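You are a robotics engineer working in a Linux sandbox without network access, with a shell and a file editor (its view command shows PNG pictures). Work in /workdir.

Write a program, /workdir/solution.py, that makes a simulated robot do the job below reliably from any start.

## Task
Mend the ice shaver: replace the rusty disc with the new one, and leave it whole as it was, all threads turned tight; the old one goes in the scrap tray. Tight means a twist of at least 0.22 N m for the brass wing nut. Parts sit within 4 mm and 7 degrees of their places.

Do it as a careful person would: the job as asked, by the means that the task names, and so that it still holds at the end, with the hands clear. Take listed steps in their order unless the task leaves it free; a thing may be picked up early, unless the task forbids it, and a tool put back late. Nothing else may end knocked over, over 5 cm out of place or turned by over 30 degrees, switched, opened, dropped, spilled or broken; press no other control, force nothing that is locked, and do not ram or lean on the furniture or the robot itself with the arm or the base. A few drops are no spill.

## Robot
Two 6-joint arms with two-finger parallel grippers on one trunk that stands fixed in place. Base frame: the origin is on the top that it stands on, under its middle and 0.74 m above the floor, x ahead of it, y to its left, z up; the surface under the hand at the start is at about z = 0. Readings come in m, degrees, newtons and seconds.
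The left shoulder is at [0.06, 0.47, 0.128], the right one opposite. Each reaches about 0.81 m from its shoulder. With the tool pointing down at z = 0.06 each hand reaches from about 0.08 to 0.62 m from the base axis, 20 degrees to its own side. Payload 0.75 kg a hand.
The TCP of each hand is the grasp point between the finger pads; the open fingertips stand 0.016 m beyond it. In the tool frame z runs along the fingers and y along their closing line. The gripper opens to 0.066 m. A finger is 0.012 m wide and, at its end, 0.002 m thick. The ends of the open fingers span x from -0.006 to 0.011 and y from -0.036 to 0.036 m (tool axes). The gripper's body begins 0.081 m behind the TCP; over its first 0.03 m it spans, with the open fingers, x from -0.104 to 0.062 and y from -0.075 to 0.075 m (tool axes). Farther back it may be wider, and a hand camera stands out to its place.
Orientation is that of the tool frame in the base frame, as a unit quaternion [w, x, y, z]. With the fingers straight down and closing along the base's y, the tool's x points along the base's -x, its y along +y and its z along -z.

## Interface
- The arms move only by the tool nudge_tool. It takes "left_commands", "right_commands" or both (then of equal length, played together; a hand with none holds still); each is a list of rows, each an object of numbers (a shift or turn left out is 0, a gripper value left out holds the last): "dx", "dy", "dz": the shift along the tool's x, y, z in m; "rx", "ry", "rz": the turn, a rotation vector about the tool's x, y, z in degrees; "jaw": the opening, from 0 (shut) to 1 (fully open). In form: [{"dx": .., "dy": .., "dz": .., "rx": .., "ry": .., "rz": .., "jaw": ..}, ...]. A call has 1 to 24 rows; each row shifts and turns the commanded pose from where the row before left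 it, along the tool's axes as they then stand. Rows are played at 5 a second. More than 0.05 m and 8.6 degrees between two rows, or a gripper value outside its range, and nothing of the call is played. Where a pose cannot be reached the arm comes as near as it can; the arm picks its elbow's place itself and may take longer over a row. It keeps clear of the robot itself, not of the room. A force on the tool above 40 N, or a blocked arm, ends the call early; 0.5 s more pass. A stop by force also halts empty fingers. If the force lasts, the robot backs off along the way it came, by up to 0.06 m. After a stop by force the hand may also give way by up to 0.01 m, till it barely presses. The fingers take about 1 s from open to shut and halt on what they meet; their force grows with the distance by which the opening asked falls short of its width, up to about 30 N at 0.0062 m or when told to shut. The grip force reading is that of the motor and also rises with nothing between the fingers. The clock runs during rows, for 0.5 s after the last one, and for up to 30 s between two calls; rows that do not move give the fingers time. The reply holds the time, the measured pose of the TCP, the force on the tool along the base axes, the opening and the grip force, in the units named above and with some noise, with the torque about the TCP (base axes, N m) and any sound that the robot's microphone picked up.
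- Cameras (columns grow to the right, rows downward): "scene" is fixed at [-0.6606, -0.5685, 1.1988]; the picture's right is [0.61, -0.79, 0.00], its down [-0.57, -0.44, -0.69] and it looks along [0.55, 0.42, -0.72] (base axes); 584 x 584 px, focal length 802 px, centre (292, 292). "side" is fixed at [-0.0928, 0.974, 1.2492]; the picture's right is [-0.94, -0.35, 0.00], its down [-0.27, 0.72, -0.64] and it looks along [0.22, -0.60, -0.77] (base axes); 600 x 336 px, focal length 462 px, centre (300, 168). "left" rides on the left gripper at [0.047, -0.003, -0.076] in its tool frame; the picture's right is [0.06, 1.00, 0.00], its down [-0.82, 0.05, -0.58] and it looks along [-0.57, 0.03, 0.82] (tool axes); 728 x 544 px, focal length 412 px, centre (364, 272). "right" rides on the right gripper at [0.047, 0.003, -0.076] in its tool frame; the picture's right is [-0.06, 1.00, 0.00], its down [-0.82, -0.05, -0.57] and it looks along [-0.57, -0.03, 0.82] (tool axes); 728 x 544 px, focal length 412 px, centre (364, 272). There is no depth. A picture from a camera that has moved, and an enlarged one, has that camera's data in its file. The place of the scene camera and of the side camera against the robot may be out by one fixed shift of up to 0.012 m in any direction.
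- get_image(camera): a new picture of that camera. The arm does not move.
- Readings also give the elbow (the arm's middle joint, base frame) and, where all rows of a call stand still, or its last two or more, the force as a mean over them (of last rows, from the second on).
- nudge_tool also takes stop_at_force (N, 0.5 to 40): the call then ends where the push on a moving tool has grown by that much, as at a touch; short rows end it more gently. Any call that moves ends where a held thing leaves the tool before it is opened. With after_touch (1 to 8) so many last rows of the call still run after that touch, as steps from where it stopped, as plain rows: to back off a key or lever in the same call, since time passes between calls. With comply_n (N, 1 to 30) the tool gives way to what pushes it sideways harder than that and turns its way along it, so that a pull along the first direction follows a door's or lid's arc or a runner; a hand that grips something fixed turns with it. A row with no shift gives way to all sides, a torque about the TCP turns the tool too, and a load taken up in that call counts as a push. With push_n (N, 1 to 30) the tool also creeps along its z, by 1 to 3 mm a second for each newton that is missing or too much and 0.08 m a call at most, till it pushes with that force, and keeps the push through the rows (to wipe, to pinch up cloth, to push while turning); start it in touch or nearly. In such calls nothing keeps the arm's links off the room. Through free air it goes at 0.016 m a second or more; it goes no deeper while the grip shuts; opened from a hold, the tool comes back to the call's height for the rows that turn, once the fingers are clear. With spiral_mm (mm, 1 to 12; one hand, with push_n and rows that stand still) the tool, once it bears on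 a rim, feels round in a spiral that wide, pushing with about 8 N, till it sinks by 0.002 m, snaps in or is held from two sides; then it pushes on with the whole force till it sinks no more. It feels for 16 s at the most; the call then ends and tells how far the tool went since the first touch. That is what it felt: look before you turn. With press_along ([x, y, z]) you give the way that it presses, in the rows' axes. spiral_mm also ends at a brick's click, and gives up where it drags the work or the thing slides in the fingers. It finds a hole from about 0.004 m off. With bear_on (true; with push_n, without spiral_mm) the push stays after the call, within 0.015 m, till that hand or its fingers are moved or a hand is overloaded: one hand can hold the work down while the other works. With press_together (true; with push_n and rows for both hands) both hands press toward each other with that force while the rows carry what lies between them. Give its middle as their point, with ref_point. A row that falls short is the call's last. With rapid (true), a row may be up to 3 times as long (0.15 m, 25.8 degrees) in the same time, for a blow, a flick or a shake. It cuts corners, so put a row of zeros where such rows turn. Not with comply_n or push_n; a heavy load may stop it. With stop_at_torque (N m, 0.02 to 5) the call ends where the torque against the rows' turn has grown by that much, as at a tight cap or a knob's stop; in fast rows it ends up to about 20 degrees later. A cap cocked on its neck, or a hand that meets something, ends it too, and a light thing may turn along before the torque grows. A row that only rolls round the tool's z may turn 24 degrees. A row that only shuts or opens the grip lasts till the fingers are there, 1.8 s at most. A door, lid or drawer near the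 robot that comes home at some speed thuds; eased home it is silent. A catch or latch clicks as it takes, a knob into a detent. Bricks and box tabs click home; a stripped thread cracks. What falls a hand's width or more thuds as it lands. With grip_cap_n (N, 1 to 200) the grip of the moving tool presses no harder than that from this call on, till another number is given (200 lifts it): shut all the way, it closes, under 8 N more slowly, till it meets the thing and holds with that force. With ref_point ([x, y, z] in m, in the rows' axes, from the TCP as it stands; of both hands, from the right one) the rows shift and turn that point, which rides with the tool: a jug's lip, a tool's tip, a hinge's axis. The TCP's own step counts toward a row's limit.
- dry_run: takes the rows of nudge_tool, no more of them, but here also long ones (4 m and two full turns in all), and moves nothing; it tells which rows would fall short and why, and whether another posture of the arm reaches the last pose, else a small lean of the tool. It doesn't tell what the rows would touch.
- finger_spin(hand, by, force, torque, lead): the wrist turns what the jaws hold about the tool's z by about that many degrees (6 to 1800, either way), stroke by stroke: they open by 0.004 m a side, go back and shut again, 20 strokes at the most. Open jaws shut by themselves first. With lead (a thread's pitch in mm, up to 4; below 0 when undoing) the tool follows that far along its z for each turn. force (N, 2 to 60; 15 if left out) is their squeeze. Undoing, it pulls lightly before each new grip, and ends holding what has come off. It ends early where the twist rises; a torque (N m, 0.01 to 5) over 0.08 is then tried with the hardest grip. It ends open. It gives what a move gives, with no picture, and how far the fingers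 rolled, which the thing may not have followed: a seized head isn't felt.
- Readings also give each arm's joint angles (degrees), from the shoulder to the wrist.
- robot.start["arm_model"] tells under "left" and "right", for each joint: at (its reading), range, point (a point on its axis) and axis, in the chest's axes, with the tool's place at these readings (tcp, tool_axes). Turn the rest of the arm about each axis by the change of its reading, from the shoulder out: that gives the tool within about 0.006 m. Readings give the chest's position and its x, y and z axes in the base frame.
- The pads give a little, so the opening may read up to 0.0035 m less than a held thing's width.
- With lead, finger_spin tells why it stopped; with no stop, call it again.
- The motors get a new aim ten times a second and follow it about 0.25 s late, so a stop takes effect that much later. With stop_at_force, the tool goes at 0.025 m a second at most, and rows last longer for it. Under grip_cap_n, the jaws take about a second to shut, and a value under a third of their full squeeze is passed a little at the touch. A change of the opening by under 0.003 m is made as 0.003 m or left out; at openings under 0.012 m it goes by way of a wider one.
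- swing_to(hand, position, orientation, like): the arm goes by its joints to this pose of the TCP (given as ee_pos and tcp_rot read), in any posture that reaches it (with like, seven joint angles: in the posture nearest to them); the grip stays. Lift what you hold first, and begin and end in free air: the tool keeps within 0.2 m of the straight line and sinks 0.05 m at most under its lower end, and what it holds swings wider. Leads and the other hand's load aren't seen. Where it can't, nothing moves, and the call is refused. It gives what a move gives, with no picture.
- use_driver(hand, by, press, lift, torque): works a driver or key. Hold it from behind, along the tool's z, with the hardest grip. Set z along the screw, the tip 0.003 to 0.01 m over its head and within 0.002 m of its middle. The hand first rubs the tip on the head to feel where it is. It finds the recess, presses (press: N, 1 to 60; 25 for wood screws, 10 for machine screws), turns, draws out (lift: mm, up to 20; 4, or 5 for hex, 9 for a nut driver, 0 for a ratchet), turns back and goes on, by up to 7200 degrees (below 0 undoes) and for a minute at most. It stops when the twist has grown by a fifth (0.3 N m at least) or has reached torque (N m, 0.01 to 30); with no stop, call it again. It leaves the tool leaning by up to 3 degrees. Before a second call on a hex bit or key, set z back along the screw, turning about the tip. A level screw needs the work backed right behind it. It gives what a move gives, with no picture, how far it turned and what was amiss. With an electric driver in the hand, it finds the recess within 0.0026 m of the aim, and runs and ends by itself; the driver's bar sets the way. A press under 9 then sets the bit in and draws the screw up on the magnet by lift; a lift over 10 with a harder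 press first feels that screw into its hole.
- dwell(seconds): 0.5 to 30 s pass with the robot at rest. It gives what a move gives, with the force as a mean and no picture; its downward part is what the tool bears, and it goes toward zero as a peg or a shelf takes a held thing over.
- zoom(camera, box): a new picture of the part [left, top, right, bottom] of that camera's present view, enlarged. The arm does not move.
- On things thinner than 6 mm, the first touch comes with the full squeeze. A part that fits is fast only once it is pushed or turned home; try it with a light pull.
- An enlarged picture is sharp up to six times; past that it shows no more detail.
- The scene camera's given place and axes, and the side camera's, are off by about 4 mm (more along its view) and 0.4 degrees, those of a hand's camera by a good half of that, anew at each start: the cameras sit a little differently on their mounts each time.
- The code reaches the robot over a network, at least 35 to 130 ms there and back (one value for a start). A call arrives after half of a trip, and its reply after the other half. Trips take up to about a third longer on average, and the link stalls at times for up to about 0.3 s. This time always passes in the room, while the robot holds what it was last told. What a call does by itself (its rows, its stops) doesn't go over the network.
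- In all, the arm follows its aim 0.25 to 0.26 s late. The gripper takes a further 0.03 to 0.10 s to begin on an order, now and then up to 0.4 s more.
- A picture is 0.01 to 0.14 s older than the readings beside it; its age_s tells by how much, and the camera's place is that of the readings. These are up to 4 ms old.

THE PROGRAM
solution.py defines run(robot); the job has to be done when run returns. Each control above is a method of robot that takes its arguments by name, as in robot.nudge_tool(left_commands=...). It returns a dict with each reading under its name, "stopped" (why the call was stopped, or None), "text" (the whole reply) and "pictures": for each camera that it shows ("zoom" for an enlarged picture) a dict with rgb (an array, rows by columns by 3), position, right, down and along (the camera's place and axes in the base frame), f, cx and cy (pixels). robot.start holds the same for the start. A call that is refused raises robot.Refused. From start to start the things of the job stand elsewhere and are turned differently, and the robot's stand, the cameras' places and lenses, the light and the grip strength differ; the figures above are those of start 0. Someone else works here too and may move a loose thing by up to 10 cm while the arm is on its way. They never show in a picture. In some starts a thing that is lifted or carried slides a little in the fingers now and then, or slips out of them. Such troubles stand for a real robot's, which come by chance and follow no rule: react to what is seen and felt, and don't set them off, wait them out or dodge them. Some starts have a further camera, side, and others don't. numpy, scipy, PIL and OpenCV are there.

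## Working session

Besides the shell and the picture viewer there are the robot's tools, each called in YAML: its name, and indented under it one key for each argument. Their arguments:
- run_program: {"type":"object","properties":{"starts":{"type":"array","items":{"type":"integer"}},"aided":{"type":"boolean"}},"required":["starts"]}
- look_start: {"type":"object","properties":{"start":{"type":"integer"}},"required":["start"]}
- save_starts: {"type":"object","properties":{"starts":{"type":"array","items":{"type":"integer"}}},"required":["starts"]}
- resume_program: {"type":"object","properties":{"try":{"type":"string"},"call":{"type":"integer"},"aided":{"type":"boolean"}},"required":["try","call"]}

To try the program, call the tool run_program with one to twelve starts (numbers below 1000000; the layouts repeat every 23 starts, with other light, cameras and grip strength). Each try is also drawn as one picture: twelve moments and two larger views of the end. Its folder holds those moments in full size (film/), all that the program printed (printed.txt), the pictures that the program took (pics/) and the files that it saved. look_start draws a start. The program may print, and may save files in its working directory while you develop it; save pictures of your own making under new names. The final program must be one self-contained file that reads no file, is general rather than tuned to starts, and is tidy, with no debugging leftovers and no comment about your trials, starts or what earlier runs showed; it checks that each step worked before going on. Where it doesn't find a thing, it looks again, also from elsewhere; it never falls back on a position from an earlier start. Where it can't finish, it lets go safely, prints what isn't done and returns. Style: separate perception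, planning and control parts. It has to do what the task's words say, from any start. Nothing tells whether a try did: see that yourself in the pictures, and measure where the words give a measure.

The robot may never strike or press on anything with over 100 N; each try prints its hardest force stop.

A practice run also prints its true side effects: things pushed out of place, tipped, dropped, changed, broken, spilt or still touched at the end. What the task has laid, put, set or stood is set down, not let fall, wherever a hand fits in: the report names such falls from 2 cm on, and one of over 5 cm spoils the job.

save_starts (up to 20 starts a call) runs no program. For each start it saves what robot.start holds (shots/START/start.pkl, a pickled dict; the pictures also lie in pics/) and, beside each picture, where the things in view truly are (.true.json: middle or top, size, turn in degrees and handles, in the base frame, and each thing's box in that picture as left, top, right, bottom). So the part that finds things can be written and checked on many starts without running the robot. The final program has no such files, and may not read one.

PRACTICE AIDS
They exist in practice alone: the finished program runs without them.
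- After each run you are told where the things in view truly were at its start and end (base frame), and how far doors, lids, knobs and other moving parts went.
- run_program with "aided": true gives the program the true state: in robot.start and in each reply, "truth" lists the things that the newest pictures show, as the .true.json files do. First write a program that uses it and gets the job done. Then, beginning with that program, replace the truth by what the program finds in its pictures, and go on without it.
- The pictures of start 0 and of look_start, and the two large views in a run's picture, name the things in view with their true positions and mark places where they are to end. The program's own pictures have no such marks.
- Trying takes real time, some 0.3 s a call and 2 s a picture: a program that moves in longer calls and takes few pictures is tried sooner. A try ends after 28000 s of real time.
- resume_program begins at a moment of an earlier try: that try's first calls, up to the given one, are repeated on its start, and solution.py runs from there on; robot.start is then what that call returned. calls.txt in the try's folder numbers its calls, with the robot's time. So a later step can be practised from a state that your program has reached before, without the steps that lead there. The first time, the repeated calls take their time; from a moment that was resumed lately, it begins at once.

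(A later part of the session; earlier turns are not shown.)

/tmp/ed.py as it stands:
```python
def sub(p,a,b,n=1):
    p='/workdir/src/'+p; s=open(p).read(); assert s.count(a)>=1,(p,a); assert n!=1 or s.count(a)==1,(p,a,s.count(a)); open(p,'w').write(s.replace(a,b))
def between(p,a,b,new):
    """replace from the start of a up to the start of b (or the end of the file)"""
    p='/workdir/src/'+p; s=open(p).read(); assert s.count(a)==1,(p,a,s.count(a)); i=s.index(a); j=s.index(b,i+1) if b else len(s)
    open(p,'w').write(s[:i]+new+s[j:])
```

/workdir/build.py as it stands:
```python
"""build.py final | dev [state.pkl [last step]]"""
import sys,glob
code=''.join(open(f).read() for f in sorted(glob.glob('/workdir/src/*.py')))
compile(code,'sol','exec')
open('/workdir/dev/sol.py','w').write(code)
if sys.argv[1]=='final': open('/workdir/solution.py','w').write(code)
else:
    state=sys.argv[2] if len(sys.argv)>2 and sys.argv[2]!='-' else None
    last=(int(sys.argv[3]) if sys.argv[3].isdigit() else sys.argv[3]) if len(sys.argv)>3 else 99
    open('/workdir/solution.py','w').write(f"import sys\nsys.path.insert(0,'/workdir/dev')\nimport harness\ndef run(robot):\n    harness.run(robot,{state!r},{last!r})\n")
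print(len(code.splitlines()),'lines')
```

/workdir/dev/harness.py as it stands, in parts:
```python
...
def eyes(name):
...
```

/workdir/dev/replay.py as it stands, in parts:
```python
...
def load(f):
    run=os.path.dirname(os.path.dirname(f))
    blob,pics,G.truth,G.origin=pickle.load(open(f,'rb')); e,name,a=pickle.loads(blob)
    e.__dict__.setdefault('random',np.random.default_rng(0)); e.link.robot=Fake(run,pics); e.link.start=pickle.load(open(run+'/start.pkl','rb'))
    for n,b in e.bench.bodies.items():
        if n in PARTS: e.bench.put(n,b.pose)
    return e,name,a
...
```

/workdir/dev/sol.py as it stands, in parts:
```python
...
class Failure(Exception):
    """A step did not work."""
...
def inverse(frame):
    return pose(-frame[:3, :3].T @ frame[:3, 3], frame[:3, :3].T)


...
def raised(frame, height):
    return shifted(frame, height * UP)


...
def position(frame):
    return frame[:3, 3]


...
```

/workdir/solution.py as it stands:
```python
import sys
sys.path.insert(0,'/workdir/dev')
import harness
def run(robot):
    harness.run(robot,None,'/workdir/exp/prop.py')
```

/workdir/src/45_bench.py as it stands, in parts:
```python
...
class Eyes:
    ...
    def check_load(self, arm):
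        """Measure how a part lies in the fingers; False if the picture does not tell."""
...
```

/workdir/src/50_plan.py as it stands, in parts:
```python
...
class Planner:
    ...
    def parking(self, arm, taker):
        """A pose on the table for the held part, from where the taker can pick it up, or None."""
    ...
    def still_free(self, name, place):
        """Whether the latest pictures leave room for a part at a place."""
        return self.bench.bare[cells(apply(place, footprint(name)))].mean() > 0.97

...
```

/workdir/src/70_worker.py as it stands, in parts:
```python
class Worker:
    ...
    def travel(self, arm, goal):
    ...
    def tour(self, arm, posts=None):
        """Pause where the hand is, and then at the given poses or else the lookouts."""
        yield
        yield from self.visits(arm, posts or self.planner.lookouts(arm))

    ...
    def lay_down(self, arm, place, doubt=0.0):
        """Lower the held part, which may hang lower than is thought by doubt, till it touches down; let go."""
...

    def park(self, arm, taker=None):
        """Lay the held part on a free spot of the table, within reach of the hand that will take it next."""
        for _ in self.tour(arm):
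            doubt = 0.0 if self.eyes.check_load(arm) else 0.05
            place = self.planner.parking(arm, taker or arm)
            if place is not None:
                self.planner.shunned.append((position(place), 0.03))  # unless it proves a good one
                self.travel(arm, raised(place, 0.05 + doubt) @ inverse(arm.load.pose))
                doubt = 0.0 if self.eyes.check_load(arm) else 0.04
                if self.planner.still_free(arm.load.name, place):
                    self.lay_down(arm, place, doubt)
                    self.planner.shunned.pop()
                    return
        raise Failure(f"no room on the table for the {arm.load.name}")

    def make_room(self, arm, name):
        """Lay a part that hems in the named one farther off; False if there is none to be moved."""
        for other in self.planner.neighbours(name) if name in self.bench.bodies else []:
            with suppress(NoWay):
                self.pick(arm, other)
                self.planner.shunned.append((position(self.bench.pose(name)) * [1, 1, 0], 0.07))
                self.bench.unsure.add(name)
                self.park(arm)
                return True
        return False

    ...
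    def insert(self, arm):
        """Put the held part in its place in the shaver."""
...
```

View /tmp/a.png

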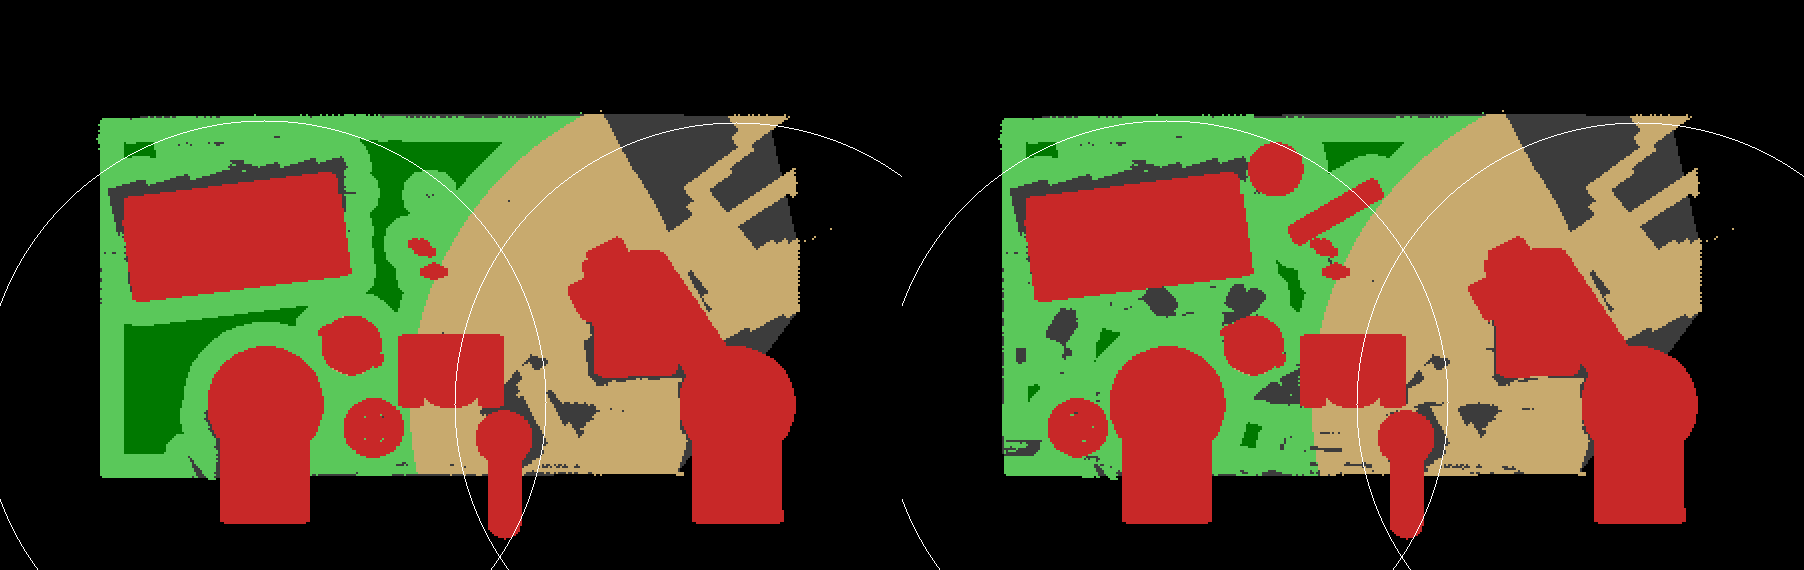

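```bash
cd /workdir && python3 - <<'E'
import sys; sys.path.insert(0,'/tmp')
from ed import *
between('70_worker.py','''    def park(self, arm, taker=None):''','''    def make_room''','''    def park(self, arm, taker=None):
        """Lay the held part on a free spot of the table, within reach of the hand that will take it next."""
        shunned, refusals = self.planner.shunned, 0
        for _ in self.tour(arm):
            doubt = 0.0 if self.eyes.check_load(arm) else 0.05
            place = self.planner.parking(arm, taker or arm)
            if place is None:
                continue
            shunned.append((position(place), 0.03))  # for good, if a move fails there
            self.travel(arm, raised(place, 0.05 + doubt) @ inverse(arm.load.pose))
            doubt = 0.0 if self.eyes.check_load(arm) else 0.04
            refusals += not self.planner.still_free(arm.load.name, place)
            if self.planner.still_free(arm.load.name, place) or refusals > 2:  # what hides every spot rides along
                self.lay_down(arm, place, doubt)
            shunned.pop()
            if not arm.load:
                return
        raise Failure(f"no room on the table for the {arm.load.name}")

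''')
sub('70_worker.py','''            refusals += not self.planner.still_free(arm.load.name, place)
            if self.planner.still_free(arm.load.name, place) or refusals > 2:  # what hides every spot rides along
                self.lay_down(arm, place, doubt)
''','''            if self.planner.still_free(arm.load.name, place) or refusals == 2:  # what hides every spot rides along
                self.lay_down(arm, place, doubt)
            refusals += 1
''')
E
python3 build.py dev && python3 dev/lint.py; ./lg 039_start237 552 665 190 | grep -v "feel_to\|settle\|jaws" | head -40; ./lg 039_start237 776 790 220
```

```text
2469 lines
long lines: []
  [ 557   926] travel l (0.0 30.0 290.0 h-90.0 t0.0) 2 calls miss [ 2.6 -2.6  0.6  0.1 -0.6  0.1] 0.1s
  [ 559   926] measure l cross bar FAIL (0.0 0.0 150.0 y0.0 t0.0) true(-132 77 0 y-16 t7) err(132.0 -77.0 140.1 y16) dT [-0.1 -0.5  0.5  0.1 -0.0 -0.0] dW [-0.3  0.1  0.0] | 0.72 0.23 0.25 0
  [ 563   926] spot  cross bar  |  0.3s
  [ 563   926] spot  cross bar  |  0.4s
  [ 563   926] spot  cross bar (-129.1 80.0 -0.5 y-17.5 t0.1) | 0.76 0.50 0.72 0.81 0.50 0.55 0.51 0.54 0.63 0.45 0.58 0.49 0.73 0.73 /71 1.1s
  [ 565   952] travel l (-130.1 77.0 109.0 h-107.5 t0.1) 2 calls miss [-0.7  0.2 -0.4  0.3  0.2  0.0] 0.2s
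  [ 566   952] locate l cross bar False (-129.1 80.0 -0.5 y-17.5 t0.1) true(-132 77 0 y-16 t7) err(2.9 2.9 -10.4 y-1) | 0.49 0.17 0.17 0.14 0.07 RUMMAGE best 0.76/216 6.9s
  [ 570   968] travel l (-99.1 80.0 112.5 h180.0 t0.0) 4 calls miss [ 0.9 -0.4 -0.3 -0.0 -0.0  0.2] 0.2s
  [ 571   968] locate l cross bar False (-129.1 80.0 -0.5 y-17.5 t0.1) true(-132 77 0 y-16 t7) err(2.9 2.9 -10.4 y-1) | 0.30 0.55 0.53 0.38 0.28 RUMMAGE best 0.70/53 7.1s
  [ 572   979] travel l (-103.1 95.0 112.5 h-150.0 t0.0) 1 calls miss [ 0.9  1.8  0.0  0.5  0.1  0.2] 0.1s
  [ 573   979] locate l cross bar False (-129.1 80.0 -0.5 y-17.5 t0.1) true(-132 77 0 y-16 t7) err(2.9 2.9 -10.4 y-1) | 0.51 0.46 0.28 0.47 0.32 RUMMAGE best 0.73/303 7.4s
  [ 573   979] spot  cross bar (-128.5 69.0 -0.2 y-27.9 t0.0) | 0.82 0.67 0.55 0.80 0.80 0.59 0.56 0.62 0.33 0.56 0.57 0.68 0.64 0.70 0.89 /69 1.3s
  [ 576   995] travel l (150.0 0.0 200.0 h180.0 t0.0) 3 calls miss [-3.0 -2.8 -0.8 -0.1 -0.9 -0.2] 0.2s
  [ 577   995] spot  cross bar  |  0.3s
  [ 580  1003] travel l (75.0 129.9 200.0 h-120.0 t0.0) 3 calls miss [-0.1 -0.2  0.9  0.1 -0.3 -0.3] 0.2s
  [ 581  1003] spot  cross bar  |  0.2s
  [ 583  1012] travel l (-75.0 129.9 200.0 h-60.0 t0.0) 2 calls miss [ 0.5 -0.3 -1.5  0.1  0.6 -0.2] 0.2s
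  [ 584  1012] spot  cross bar  | 0.51 0.51 0.54 0.44 0.34 0.29 0.25 0.30 0.31 0.31 0.33 0.33 0.32 /211 1.1s
  [ 589  1031] travel l (75.0 -129.9 200.0 h120.0 t0.0) 5 calls miss [ 0.6  0.9  1.5 -0.1  0.0  0.0] 0.4s
  [ 593  1031] spot  cross bar  |  0.3s
  [ 593  1031] spot  cross bar  |  0.4s
  [ 593  1031] spot  cross bar (-124.2 87.8 -0.0 y-18.8 t0.0) | 0.73 0.74 0.75 0.79 0.59 0.41 0.50 0.58 0.58 0.46 0.57 0.55 0.70 0.70 /70 1.1s
  [ 593  1031] spot  cross bar (-128.5 69.1 -0.2 y-27.9 t0.0) | 0.83 0.78 0.54 0.77 0.86 0.56 0.61 0.56 0.49 0.52 0.57 0.63 0.66 0.71 0.87 /69 1.2s
  [ 597  1049] travel l (51.3 160.9 328.3 h-70.0 t0.0) 4 calls miss [ 0.9 -2.9 -3.3  0.9  0.0  0.3] 0.3s
  [ 598  1049] spot  cross bar  |  0.3s
  [ 599  1054] travel l (51.3 160.9 328.3 h-130.0 t0.0) 1 calls miss [-0.0  1.6  1.4 -0.2 -0.1 -0.1] 0.2s
  [ 600  1054] spot  cross bar (-136.6 78.1 -0.6 y-13.9 t0.1) | 0.73 0.73 0.44 0.39 0.29 0.22 0.27 0.29 0.27 0.29 0.38 0.36 0.43 /146 0.8s
  [ 601  1061] travel l (175.5 274.7 328.3 h-25.0 t0.0) 1 calls miss [-0.2 -3.2  0.7  0.4 -0.3  0.0] 0.1s
  [ 602  1061] spot  cross bar  |  0.2s
  [ 603  1066] travel l (175.5 274.7 328.3 h-85.0 t0.0) 1 calls miss [-2.1  0.3  2.9  0.0 -0.4  0.1] 0.1s
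  [ 607  1066] spot  cross bar  |  0.3s
  [ 607  1066] spot  cross bar  |  0.4s
  [ 607  1066] spot  cross bar (-128.9 80.0 -0.5 y-17.5 t0.1) | 0.71 0.45 0.68 0.78 0.56 0.52 0.48 0.59 0.56 0.39 0.51 0.50 0.69 0.69 /72 1.1s
  [ 607  1066] spot  cross bar (-128.6 69.1 -0.3 y-28.0 t0.0) | 0.77 0.76 0.49 0.82 0.85 0.52 0.59 0.48 0.42 0.56 0.58 0.60 0.63 0.67 0.89 /69 1.1s
  [ 608  1075] travel l (182.8 442.9 328.3 h20.0 t0.0) 1 calls miss [ 0.6 -0.1  1.5  0.2 -0.4  0.2] 0.2s
  [ 609  1075] spot  cross bar  |  0.2s
  [ 610  1081] travel l (182.8 442.9 328.3 h-40.0 t0.0) 1 calls miss [ 0.8 -1.5  0.8  0.2 -0.1  0.4] 0.1s
  [ 611  1081] spot  cross bar  |  0.2s
  [ 612  1087] travel l (69.1 567.0 328.3 h65.0 t0.0) 1 calls miss [-0.5 -0.9  1.2  0.3 -0.5 -0.2] 0.1s
  [ 613  1087] spot  cross bar  |  0.2s
  [ 776  1494] TEXT ["right hand out of reach, approached as far as the arm can: row 6 (row 6: the arm can't take that pose from this posture; short by 0.004 m and 1.0 degrees)"]
  [ 776  1494] travel r (-90.9 -776.4 335.0 h-110.0 t0.0) 3 calls miss [ -99.2 -306.1  -48.1  -18.8  -31.7  141.8] 0.2s
  [ 778  1502] TEXT ["right hand out of reach, approached as far as the arm can: row 9 (row 9: the arm would meet the robot's body; short by 0.003 m and 1.0 degrees)"]
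  [ 778  1502] travel r (-90.9 -776.4 335.0 h-50.0 t0.0) 2 calls miss [ -1.5  -6.9   1.2   6.3 -48.4   1.6] 0.2s
    the right hand does not find the cross bar
  [ 782  1508] TEXT ['right hand out of reach, approached as far as the arm can: row 14 (row 14: joint 5 at its end (1 is at the shoulder); short by 0.018 m and 4.0 degrees)']
  [ 782  1508] travel r (160.0 -300.0 250.0 h118.0 t30.0) 2 calls miss [ 315.4  210.0 -144.3  -45.3   18.7  -90.6] 0.1s
    the right hand fell short
  [ 785  1511] TEXT ["right hand out of reach, approached as far as the arm can: row 3 (row 3: the arm can't take that pose from this posture; short by 0.027 m and 7.0 degrees)"]
  [ 785  1511] travel r (160.0 -300.0 250.0 h118.0 t30.0) 1 calls miss [ 314.7  209.5 -147.4  -45.1   17.8  -90.9] 0.1s
    the right hand fell short
  [ 789  1518] travel r (160.0 -300.0 250.0 h118.0 t30.0) 2 calls miss [-0.8  0.8 -0.2  0.1  0.1 -0.0] 0.1s
```

```bash
cd /workdir && ls && python3 build.py final && python3 dev/lint.py; wc -l solution.py; ls runs | tail -5
```

```text
build.py
dev
exp
lg
pics
runs
shots
solution.py
src
start0
tools
2469 lines
long lines: []
2469 solution.py
039_start235
039_start236
039_start237
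039_start238
039_start239
```

run_program:
  starts: [240,241,242,243,244,245,246,247,248,249,250,251]

```text
start 240: the program ran to its end; ended at 1420 s after 1159 calls; force stops 0; side effects: none; picture: runs/040_start240/film.png
truly, at the start (base frame, m): new disc middle [0.246, 0.369, 0.009], turned -33.0 degrees; ice drum middle [0.13, 0.1, 0.112], turned -90.0 degrees; press spindle middle [0.13, 0.1, 0.146], turned -90.0 degrees; cross bar middle [0.13, 0.1, 0.163], turned -90.0 degrees; hand wheel middle [0.13, 0.099, 0.206], turned -90.0 degrees; brass wing nut middle [0.13, 0.178, 0.174], turned -90.0 degrees; brass wing nut middle [0.13, 0.022, 0.173], turned -90.0 degrees; rusty disc middle [0.13, 0.1, 0.091], turned -90.0 degrees; shave tray top [0.21, -0.27, 0.004], turned -90.0 degrees; shaver leaflet middle [0.466, 0.434, 0.133], turned -85.0 degrees; scrap tray middle [0.21, -0.27, 0.011], turned -90.0 degrees
truly, at the end (base frame, m): new disc middle [0.13, 0.1, 0.091], turned -90.0 degrees; ice drum middle [0.13, 0.1, 0.112], turned -89.0 degrees; press spindle middle [0.13, 0.101, 0.146], turned -90.0 degrees; cross bar middle [0.131, 0.101, 0.163], turned -90.0 degrees; hand wheel middle [0.131, 0.101, 0.206], turned -90.0 degrees; brass wing nut middle [0.13, 0.178, 0.173], turned -56.0 degrees; brass wing nut middle [0.13, 0.022, 0.174], turned -51.0 degrees; rusty disc middle [0.21, -0.272, 0.013], turned -90.0 degrees; shave tray top [0.21, -0.27, 0.004], turned -90.0 degrees; scrap tray middle [0.21, -0.27, 0.011], turned -90.0 degrees; shaver leaflet middle [0.466, 0.434, 0.133], turned -85.0 degrees
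find the shaver
calibrate the hands
look over the table
take off the hand wheel
take off the right wing nut
take off the left wing nut
take off the cross bar
take off the press spindle
take off the ice drum
take off the rusty disc
put the rusty disc in the scrap tray
fit the new disc
fit the ice drum
fit the press spindle
fit the cross bar
fit the left wing nut
fit the right wing nut
fit the hand wheel
check the shaver
Done.

start 241: the program ran to its end; ended at 1487 s after 1197 calls; force stops 0; side effects: none; picture: runs/040_start241/film.png
truly, at the start (base frame, m): new disc middle [0.112, 0.302, 0.009], turned 76.0 degrees; ice drum middle [0.13, 0.1, 0.112], turned -90.0 degrees; press spindle middle [0.13, 0.1, 0.146], turned -90.0 degrees; cross bar middle [0.13, 0.1, 0.163], turned -90.0 degrees; hand wheel middle [0.13, 0.099, 0.206], turned -90.0 degrees; brass wing nut middle [0.13, 0.178, 0.174], turned -90.0 degrees; brass wing nut middle [0.13, 0.022, 0.173], turned -90.0 degrees; shave tray top [0.21, -0.27, 0.004], turned -90.0 degrees; shaver leaflet middle [0.416, 0.386, 0.133], turned -106.0 degrees; scrap tray middle [0.21, -0.27, 0.011], turned -90.0 degrees
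truly, at the end (base frame, m): new disc middle [0.131, 0.099, 0.091], turned -90.0 degrees; ice drum middle [0.13, 0.101, 0.112], turned -91.0 degrees; press spindle middle [0.13, 0.1, 0.146], turned -90.0 degrees; cross bar middle [0.13, 0.1, 0.163], turned -90.0 degrees; hand wheel middle [0.13, 0.1, 0.206], turned -90.0 degrees; brass wing nut middle [0.13, 0.178, 0.174], turned 133.0 degrees; brass wing nut middle [0.13, 0.022, 0.174], turned -47.0 degrees; rusty disc middle [0.211, -0.27, 0.013], turned 90.0 degrees; shave tray top [0.21, -0.27, 0.004], turned -90.0 degrees; scrap tray middle [0.21, -0.27, 0.011], turned -90.0 degrees; shaver leaflet middle [0.416, 0.386, 0.133], turned -106.0 degrees
find the shaver
calibrate the hands
look over the table
take off the hand wheel
take off the right wing nut
take off the left wing nut
take off the cross bar
take off the press spindle
take off the ice drum
take off the rusty disc
put the rusty disc in the scrap tray
fit the new disc
fit the ice drum
fit the press spindle
fit the cross bar
fit the left wing nut
fit the right wing nut
fit the hand wheel
check the shaver
Done.

start 242: the program ran to its end; ended at 1542 s after 1269 calls; force stops 0; side effects: none; picture: runs/040_start242/film.png
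truly, at the start (base frame, m): new disc middle [0.201, 0.264, 0.009], turned -60.0 degrees; ice drum middle [0.13, 0.1, 0.112], turned -90.0 degrees; press spindle middle [0.13, 0.1, 0.146], turned -90.0 degrees; cross bar middle [0.13, 0.1, 0.163], turned -90.0 degrees; hand wheel middle [0.13, 0.099, 0.206], turned -90.0 degrees; brass wing nut middle [0.13, 0.178, 0.174], turned -90.0 degrees; brass wing nut middle [0.13, 0.022, 0.173], turned -90.0 degrees; rusty disc middle [0.13, 0.1, 0.091], turned -90.0 degrees; shave tray top [0.21, -0.27, 0.004], turned -90.0 degrees; shaver leaflet middle [0.513, 0.399, 0.133], turned -91.0 degrees; scrap tray middle [0.21, -0.27, 0.011], turned -90.0 degrees
truly, at the end (base frame, m): new disc middle [0.131, 0.099, 0.091], turned -90.0 degrees; ice drum middle [0.13, 0.1, 0.112], turned -90.0 degrees; press spindle middle [0.13, 0.1, 0.146], turned -90.0 degrees; cross bar middle [0.13, 0.1, 0.163], turned -90.0 degrees; hand wheel middle [0.131, 0.099, 0.206], turned -90.0 degrees; brass wing nut middle [0.13, 0.178, 0.174], turned -20.0 degrees; brass wing nut middle [0.13, 0.022, 0.174], turned -42.0 degrees; rusty disc middle [0.211, -0.269, 0.013], turned 90.0 degrees; shave tray top [0.21, -0.27, 0.004], turned -90.0 degrees; scrap tray middle [0.21, -0.27, 0.011], turned -90.0 degrees; shaver leaflet middle [0.513, 0.399, 0.133], turned -91.0 degrees
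find the shaver
calibrate the hands
look over the table
take off the hand wheel
take off the right wing nut
    stopped in row 1 (left hand): the held thing left the tool; the commanded pose is now the measured one
take off the left wing nut
take off the cross bar
take off the press spindle
take off the ice drum
take off the rusty disc
put the rusty disc in the scrap tray
fit the new disc
fit the ice drum
fit the press spindle
fit the cross bar
fit the left wing nut
fit the right wing nut
fit the hand wheel
check the shaver
Done.

start 243: the program ran to its end; ended at 1451 s after 1146 calls; force stops 0; side effects: none; picture: runs/040_start243/film.png
truly, at the start (base frame, m): new disc middle [0.286, 0.085, 0.009], turned 26.0 degrees; ice drum middle [0.13, 0.1, 0.112], turned -90.0 degrees; press spindle middle [0.13, 0.1, 0.146], turned -90.0 degrees; cross bar middle [0.13, 0.1, 0.163], turned -90.0 degrees; hand wheel middle [0.13, 0.099, 0.206], turned -90.0 degrees; brass wing nut middle [0.13, 0.178, 0.174], turned -90.0 degrees; brass wing nut middle [0.13, 0.022, 0.173], turned -90.0 degrees; rusty disc middle [0.13, 0.1, 0.091], turned -90.0 degrees; shave tray top [0.21, -0.27, 0.004], turned -90.0 degrees; shaver leaflet middle [0.465, 0.435, 0.133], turned -84.0 degrees; scrap tray middle [0.21, -0.27, 0.011], turned -90.0 degrees
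truly, at the end (base frame, m): new disc middle [0.13, 0.099, 0.091], turned 90.0 degrees; ice drum middle [0.13, 0.099, 0.112], turned -90.0 degrees; press spindle middle [0.131, 0.099, 0.146], turned -90.0 degrees; cross bar middle [0.131, 0.1, 0.163], turned -90.0 degrees; hand wheel middle [0.13, 0.098, 0.206], turned -91.0 degrees; brass wing nut middle [0.13, 0.178, 0.174], turned -24.0 degrees; brass wing nut middle [0.13, 0.022, 0.174], turned -38.0 degrees; rusty disc middle [0.211, -0.268, 0.013], turned 90.0 degrees; shave tray top [0.21, -0.27, 0.004], turned -90.0 degrees; scrap tray middle [0.21, -0.27, 0.011], turned -90.0 degrees; shaver leaflet middle [0.465, 0.435, 0.133], turned -84.0 degrees
find the shaver
calibrate the hands
look over the table
take off the hand wheel
take off the right wing nut
take off the left wing nut
take off the cross bar
take off the press spindle
take off the ice drum
take off the rusty disc
put the rusty disc in the scrap tray
fit the new disc
fit the ice drum
fit the press spindle
fit the cross bar
fit the left wing nut
fit the right wing nut
fit the hand wheel
check the shaver
Done.

start 244: the program ran to its end; ended at 1408 s after 1135 calls; force stops 0; side effects: none; picture: runs/040_start244/film.png
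truly, at the start (base frame, m): new disc middle [0.238, 0.356, 0.009], turned 90.0 degrees; ice drum middle [0.13, 0.1, 0.112], turned -90.0 degrees; press spindle middle [0.13, 0.1, 0.146], turned -90.0 degrees; cross bar middle [0.13, 0.1, 0.163], turned -90.0 degrees; hand wheel middle [0.13, 0.099, 0.206], turned -90.0 degrees; brass wing nut middle [0.13, 0.178, 0.174], turned -90.0 degrees; brass wing nut middle [0.13, 0.022, 0.173], turned -90.0 degrees; shave tray top [0.21, -0.27, 0.004], turned -90.0 degrees; shaver leaflet middle [0.459, 0.406, 0.133], turned -79.0 degrees; scrap tray middle [0.21, -0.27, 0.011], turned -90.0 degrees
truly, at the end (base frame, m): new disc middle [0.13, 0.099, 0.091], turned 90.0 degrees; ice drum middle [0.131, 0.099, 0.112], turned -90.0 degrees; press spindle middle [0.13, 0.1, 0.146], turned -90.0 degrees; cross bar middle [0.131, 0.1, 0.163], turned -90.0 degrees; hand wheel middle [0.131, 0.1, 0.206], turned -90.0 degrees; brass wing nut middle [0.13, 0.178, 0.174], turned -48.0 degrees; brass wing nut middle [0.13, 0.022, 0.174], turned -54.0 degrees; rusty disc middle [0.211, -0.27, 0.013], turned 90.0 degrees; shave tray top [0.21, -0.27, 0.004], turned -90.0 degrees; scrap tray middle [0.21, -0.27, 0.011], turned -90.0 degrees; shaver leaflet middle [0.459, 0.406, 0.133], turned -79.0 degrees
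find the shaver
calibrate the hands
look over the table
take off the hand wheel
take off the right wing nut
take off the left wing nut
take off the cross bar
take off the press spindle
take off the ice drum
take off the rusty disc
put the rusty disc in the scrap tray
fit the new disc
fit the ice drum
fit the press spindle
fit the cross bar
fit the left wing nut
fit the right wing nut
fit the hand wheel
check the shaver
Done.

start 245: the program ran to its end; ended at 1394 s after 1105 calls; force stops 0; side effects: none; picture: runs/040_start245/film.png
truly, at the start (base frame, m): new disc middle [0.234, 0.371, 0.009], turned -124.0 degrees; ice drum middle [0.13, 0.1, 0.112], turned -90.0 degrees; press spindle middle [0.13, 0.1, 0.146], turned -90.0 degrees; cross bar middle [0.13, 0.1, 0.163], turned -90.0 degrees; hand wheel middle [0.13, 0.099, 0.206], turned -90.0 degrees; brass wing nut middle [0.13, 0.178, 0.174], turned -90.0 degrees; brass wing nut middle [0.13, 0.022, 0.173], turned -90.0 degrees; shave tray top [0.21, -0.27, 0.004], turned -90.0 degrees; shaver leaflet middle [0.481, 0.473, 0.133], turned -90.0 degrees; scrap tray middle [0.21, -0.27, 0.011], turned -90.0 degrees
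truly, at the end (base frame, m): new disc middle [0.131, 0.1, 0.091], turned -90.0 degrees; ice drum middle [0.13, 0.1, 0.112], turned -89.0 degrees; press spindle middle [0.131, 0.1, 0.146], turned -90.0 degrees; cross bar middle [0.131, 0.1, 0.163], turned -90.0 degrees; hand wheel middle [0.13, 0.1, 0.206], turned -90.0 degrees; brass wing nut middle [0.13, 0.178, 0.174], turned 135.0 degrees; brass wing nut middle [0.13, 0.022, 0.174], turned -42.0 degrees; rusty disc middle [0.212, -0.269, 0.013], turned 90.0 degrees; shave tray top [0.21, -0.27, 0.004], turned -90.0 degrees; scrap tray middle [0.21, -0.27, 0.011], turned -90.0 degrees
find the shaver
calibrate the hands
look over the table
take off the hand wheel
take off the right wing nut
take off the left wing nut
take off the cross bar
take off the press spindle
take off the ice drum
take off the rusty disc
put the rusty disc in the scrap tray
fit the new disc
fit the ice drum
fit the press spindle
fit the cross bar
fit the left wing nut
fit the right wing nut
fit the hand wheel
check the shaver
Done.

start 246: the program ran to its end; ended at 1470 s after 1188 calls; force stops 0; side effects: none; picture: runs/040_start246/film.png
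truly, at the start (base frame, m): new disc middle [0.222, 0.348, 0.009], turned 39.0 degrees; ice drum middle [0.13, 0.1, 0.112], turned -90.0 degrees; press spindle middle [0.13, 0.1, 0.146], turned -90.0 degrees; cross bar middle [0.13, 0.1, 0.163], turned -90.0 degrees; hand wheel middle [0.13, 0.099, 0.206], turned -90.0 degrees; brass wing nut middle [0.13, 0.178, 0.174], turned -90.0 degrees; brass wing nut middle [0.13, 0.022, 0.173], turned -90.0 degrees; shave tray top [0.21, -0.27, 0.004], turned -90.0 degrees; shaver leaflet middle [0.472, 0.456, 0.133], turned -83.0 degrees; scrap tray middle [0.21, -0.27, 0.011], turned -90.0 degrees
truly, at the end (base frame, m): new disc middle [0.13, 0.1, 0.091], turned 90.0 degrees; ice drum middle [0.131, 0.099, 0.112], turned -90.0 degrees; press spindle middle [0.13, 0.101, 0.146], turned -90.0 degrees; cross bar middle [0.13, 0.101, 0.163], turned -90.0 degrees; hand wheel middle [0.13, 0.101, 0.206], turned -90.0 degrees; brass wing nut middle [0.13, 0.178, 0.173], turned 118.0 degrees; brass wing nut middle [0.13, 0.022, 0.174], turned -44.0 degrees; rusty disc middle [0.211, -0.269, 0.013], turned 90.0 degrees; shave tray top [0.21, -0.27, 0.004], turned -90.0 degrees; scrap tray middle [0.21, -0.27, 0.011], turned -90.0 degrees; shaver leaflet middle [0.472, 0.456, 0.133], turned -83.0 degrees
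find the shaver
calibrate the hands
look over the table
take off the hand wheel
take off the right wing nut
take off the left wing nut
take off the cross bar
take off the press spindle
take off the ice drum
take off the rusty disc
put the rusty disc in the scrap tray
fit the new disc
fit the ice drum
fit the press spindle
fit the cross bar
fit the left wing nut
fit the right wing nut
fit the hand wheel
check the shaver
Done.

start 247: the program ran to its end; ended at 1572 s after 1179 calls; force stops 0; side effects: none; picture: runs/040_start247/film.png
truly, at the start (base frame, m): new disc middle [0.036, 0.294, 0.009], turned 168.0 degrees; ice drum middle [0.13, 0.1, 0.112], turned -90.0 degrees; press spindle middle [0.13, 0.1, 0.146], turned -90.0 degrees; cross bar middle [0.13, 0.1, 0.163], turned -90.0 degrees; hand wheel middle [0.13, 0.099, 0.206], turned -90.0 degrees; brass wing nut middle [0.13, 0.178, 0.174], turned -90.0 degrees; brass wing nut middle [0.13, 0.022, 0.173], turned -90.0 degrees; rusty disc middle [0.13, 0.1, 0.091], turned -90.0 degrees; shave tray top [0.21, -0.27, 0.004], turned -90.0 degrees; shaver leaflet middle [0.48, 0.389, 0.133], turned -78.0 degrees; scrap tray middle [0.21, -0.27, 0.011], turned -90.0 degrees
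truly, at the end (base frame, m): new disc middle [0.131, 0.1, 0.091], turned 90.0 degrees; ice drum middle [0.13, 0.1, 0.112], turned -97.0 degrees; press spindle middle [0.13, 0.099, 0.146], turned -90.0 degrees; cross bar middle [0.13, 0.099, 0.163], turned -90.0 degrees; hand wheel middle [0.131, 0.099, 0.206], turned -90.0 degrees; brass wing nut middle [0.13, 0.178, 0.174], turned -39.0 degrees; brass wing nut middle [0.13, 0.022, 0.174], turned -47.0 degrees; rusty disc middle [0.211, -0.268, 0.013], turned 90.0 degrees; shave tray top [0.21, -0.27, 0.004], turned -90.0 degrees; scrap tray middle [0.21, -0.27, 0.011], turned -90.0 degrees; shaver leaflet middle [0.48, 0.389, 0.133], turned -78.0 degrees
find the shaver
calibrate the hands
look over the table
take off the hand wheel
take off the right wing nut
take off the left wing nut
take off the cross bar
take off the press spindle
take off the ice drum
take off the rusty disc
put the rusty disc in the scrap tray
fit the new disc
fit the ice drum
    the ice drum is not where it was
fit the press spindle
fit the cross bar
fit the left wing nut
fit the right wing nut
fit the hand wheel
check the shaver
Done.

start 248: the program ran to its end; ended at 1517 s after 1230 calls; force stops 0; side effects: none; picture: runs/040_start248/film.png
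truly, at the start (base frame, m): new disc middle [0.173, 0.277, 0.009], turned -80.0 degrees; ice drum middle [0.13, 0.1, 0.112], turned -90.0 degrees; press spindle middle [0.13, 0.1, 0.146], turned -90.0 degrees; cross bar middle [0.13, 0.1, 0.163], turned -90.0 degrees; hand wheel middle [0.13, 0.099, 0.206], turned -90.0 degrees; brass wing nut middle [0.13, 0.178, 0.174], turned -90.0 degrees; brass wing nut middle [0.13, 0.022, 0.173], turned -90.0 degrees; rusty disc middle [0.13, 0.1, 0.091], turned -90.0 degrees; shave tray top [0.21, -0.27, 0.004], turned -90.0 degrees; shaver leaflet middle [0.434, 0.413, 0.133], turned -97.0 degrees; scrap tray middle [0.21, -0.27, 0.011], turned -90.0 degrees
truly, at the end (base frame, m): new disc middle [0.131, 0.099, 0.091], turned -90.0 degrees; ice drum middle [0.131, 0.1, 0.112], turned -90.0 degrees; press spindle middle [0.13, 0.1, 0.146], turned -90.0 degrees; cross bar middle [0.131, 0.1, 0.163], turned -90.0 degrees; hand wheel middle [0.131, 0.099, 0.206], turned -90.0 degrees; brass wing nut middle [0.13, 0.178, 0.174], turned 128.0 degrees; brass wing nut middle [0.13, 0.022, 0.174], turned -42.0 degrees; rusty disc middle [0.21, -0.27, 0.013], turned 90.0 degrees; shave tray top [0.21, -0.27, 0.004], turned -90.0 degrees; scrap tray middle [0.21, -0.27, 0.011], turned -90.0 degrees; shaver leaflet middle [0.434, 0.413, 0.133], turned -97.0 degrees
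find the shaver
calibrate the hands
look over the table
take off the hand wheel
take off the right wing nut
take off the left wing nut
take off the cross bar
take off the press spindle
take off the ice drum
take off the rusty disc
put the rusty disc in the scrap tray
fit the new disc
fit the ice drum
fit the press spindle
fit the cross bar
fit the left wing nut
fit the right wing nut
fit the hand wheel
check the shaver
Done.

start 249: the program ran to its end; ended at 1500 s after 1212 calls; force stops 0; side effects: none; picture: runs/040_start249/film.png
truly, at the start (base frame, m): new disc middle [0.232, 0.308, 0.009], turned -59.0 degrees; ice drum middle [0.13, 0.1, 0.112], turned -90.0 degrees; press spindle middle [0.13, 0.1, 0.146], turned -90.0 degrees; cross bar middle [0.13, 0.1, 0.163], turned -90.0 degrees; hand wheel middle [0.13, 0.099, 0.206], turned -90.0 degrees; brass wing nut middle [0.13, 0.178, 0.174], turned -90.0 degrees; brass wing nut middle [0.13, 0.022, 0.173], turned -90.0 degrees; shave tray top [0.21, -0.27, 0.004], turned -90.0 degrees; shaver leaflet middle [0.516, 0.439, 0.133], turned -92.0 degrees; scrap tray middle [0.21, -0.27, 0.011], turned -90.0 degrees
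truly, at the end (base frame, m): new disc middle [0.13, 0.099, 0.091], turned -90.0 degrees; ice drum middle [0.131, 0.1, 0.112], turned -90.0 degrees; press spindle middle [0.131, 0.1, 0.146], turned -90.0 degrees; cross bar middle [0.131, 0.099, 0.163], turned -90.0 degrees; hand wheel middle [0.13, 0.099, 0.206], turned -90.0 degrees; brass wing nut middle [0.13, 0.178, 0.174], turned -46.0 degrees; brass wing nut middle [0.13, 0.022, 0.174], turned -41.0 degrees; rusty disc middle [0.21, -0.271, 0.013], turned 90.0 degrees; shave tray top [0.21, -0.27, 0.004], turned -90.0 degrees; scrap tray middle [0.21, -0.27, 0.011], turned -90.0 degrees
find the shaver
calibrate the hands
look over the table
take off the hand wheel
take off the right wing nut
take off the left wing nut
take off the cross bar
take off the press spindle
take off the ice drum
take off the rusty disc
put the rusty disc in the scrap tray
fit the new disc
fit the ice drum
fit the press spindle
fit the cross bar
fit the left wing nut
fit the right wing nut
fit the hand wheel
check the shaver
Done.

start 250: the program ran to its end; ended at 1480 s after 1161 calls; force stops 0; side effects: none; picture: runs/040_start250/film.png
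truly, at the start (base frame, m): new disc middle [0.173, 0.298, 0.009], turned 179.0 degrees; ice drum middle [0.13, 0.05, 0.112], turned -90.0 degrees; press spindle middle [0.13, 0.05, 0.146], turned -90.0 degrees; cross bar middle [0.13, 0.05, 0.163], turned -90.0 degrees; hand wheel middle [0.13, 0.049, 0.206], turned -90.0 degrees; brass wing nut middle [0.13, 0.128, 0.174], turned -90.0 degrees; brass wing nut middle [0.13, -0.028, 0.173], turned -90.0 degrees; rusty disc middle [0.13, 0.05, 0.091], turned -90.0 degrees; shave tray top [0.21, -0.32, 0.004], turned -90.0 degrees; scrap tray middle [0.21, -0.32, 0.011], turned -90.0 degrees; shaver leaflet middle [0.439, 0.442, 0.133], turned -85.0 degrees
truly, at the end (base frame, m): new disc middle [0.13, 0.05, 0.091], turned 90.0 degrees; ice drum middle [0.13, 0.049, 0.112], turned 90.0 degrees; press spindle middle [0.13, 0.05, 0.146], turned -90.0 degrees; cross bar middle [0.131, 0.049, 0.163], turned -90.0 degrees; hand wheel middle [0.131, 0.049, 0.206], turned -90.0 degrees; brass wing nut middle [0.13, 0.128, 0.174], turned 134.0 degrees; brass wing nut middle [0.13, -0.028, 0.174], turned -43.0 degrees; rusty disc middle [0.21, -0.318, 0.013], turned 90.0 degrees; shave tray top [0.21, -0.32, 0.004], turned -90.0 degrees; scrap tray middle [0.21, -0.32, 0.011], turned -90.0 degrees; shaver leaflet middle [0.439, 0.442, 0.133], turned -85.0 degrees
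find the shaver
calibrate the hands
look over the table
take off the hand wheel
take off the right wing nut
take off the left wing nut
take off the cross bar
take off the press spindle
take off the ice drum
take off the rusty disc
put the rusty disc in the scrap tray
fit the new disc
fit the ice drum
fit the press spindle
fit the cross bar
fit the left wing nut
fit the right wing nut
fit the hand wheel
check the shaver
Done.

start 251: the program ran to its end; ended at 1525 s after 1205 calls; force stops 0; side effects: none; picture: runs/040_start251/film.png
truly, at the start (base frame, m): new disc middle [0.0, 0.301, 0.009], turned 101.0 degrees; ice drum middle [0.08, 0.1, 0.112], turned -90.0 degrees; press spindle middle [0.08, 0.1, 0.146], turned -90.0 degrees; cross bar middle [0.08, 0.1, 0.163], turned -90.0 degrees; hand wheel middle [0.08, 0.099, 0.206], turned -90.0 degrees; brass wing nut middle [0.08, 0.178, 0.174], turned -90.0 degrees; brass wing nut middle [0.08, 0.022, 0.173], turned -90.0 degrees; shave tray top [0.16, -0.27, 0.004], turned -90.0 degrees; shaver leaflet middle [0.372, 0.431, 0.133], turned -109.0 degrees; scrap tray middle [0.16, -0.27, 0.011], turned -90.0 degrees
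truly, at the end (base frame, m): new disc middle [0.08, 0.099, 0.091], turned 90.0 degrees; ice drum middle [0.081, 0.1, 0.112], turned -90.0 degrees; press spindle middle [0.08, 0.099, 0.146], turned -90.0 degrees; cross bar middle [0.08, 0.099, 0.163], turned -90.0 degrees; hand wheel middle [0.081, 0.098, 0.206], turned -90.0 degrees; brass wing nut middle [0.08, 0.178, 0.174], turned -51.0 degrees; brass wing nut middle [0.08, 0.022, 0.174], turned -39.0 degrees; rusty disc middle [0.161, -0.268, 0.013], turned 90.0 degrees; shave tray top [0.16, -0.27, 0.004], turned -90.0 degrees; scrap tray middle [0.16, -0.27, 0.011], turned -90.0 degrees; shaver leaflet middle [0.372, 0.431, 0.133], turned -109.0 degrees
find the shaver
calibrate the hands
look over the table
take off the hand wheel
take off the right wing nut
take off the left wing nut
take off the cross bar
take off the press spindle
take off the ice drum
take off the rusty disc
put the rusty disc in the scrap tray
fit the new disc
fit the ice drum
fit the press spindle
fit the cross bar
fit the left wing nut
fit the right wing nut
fit the hand wheel
check the shaver
Done.
```

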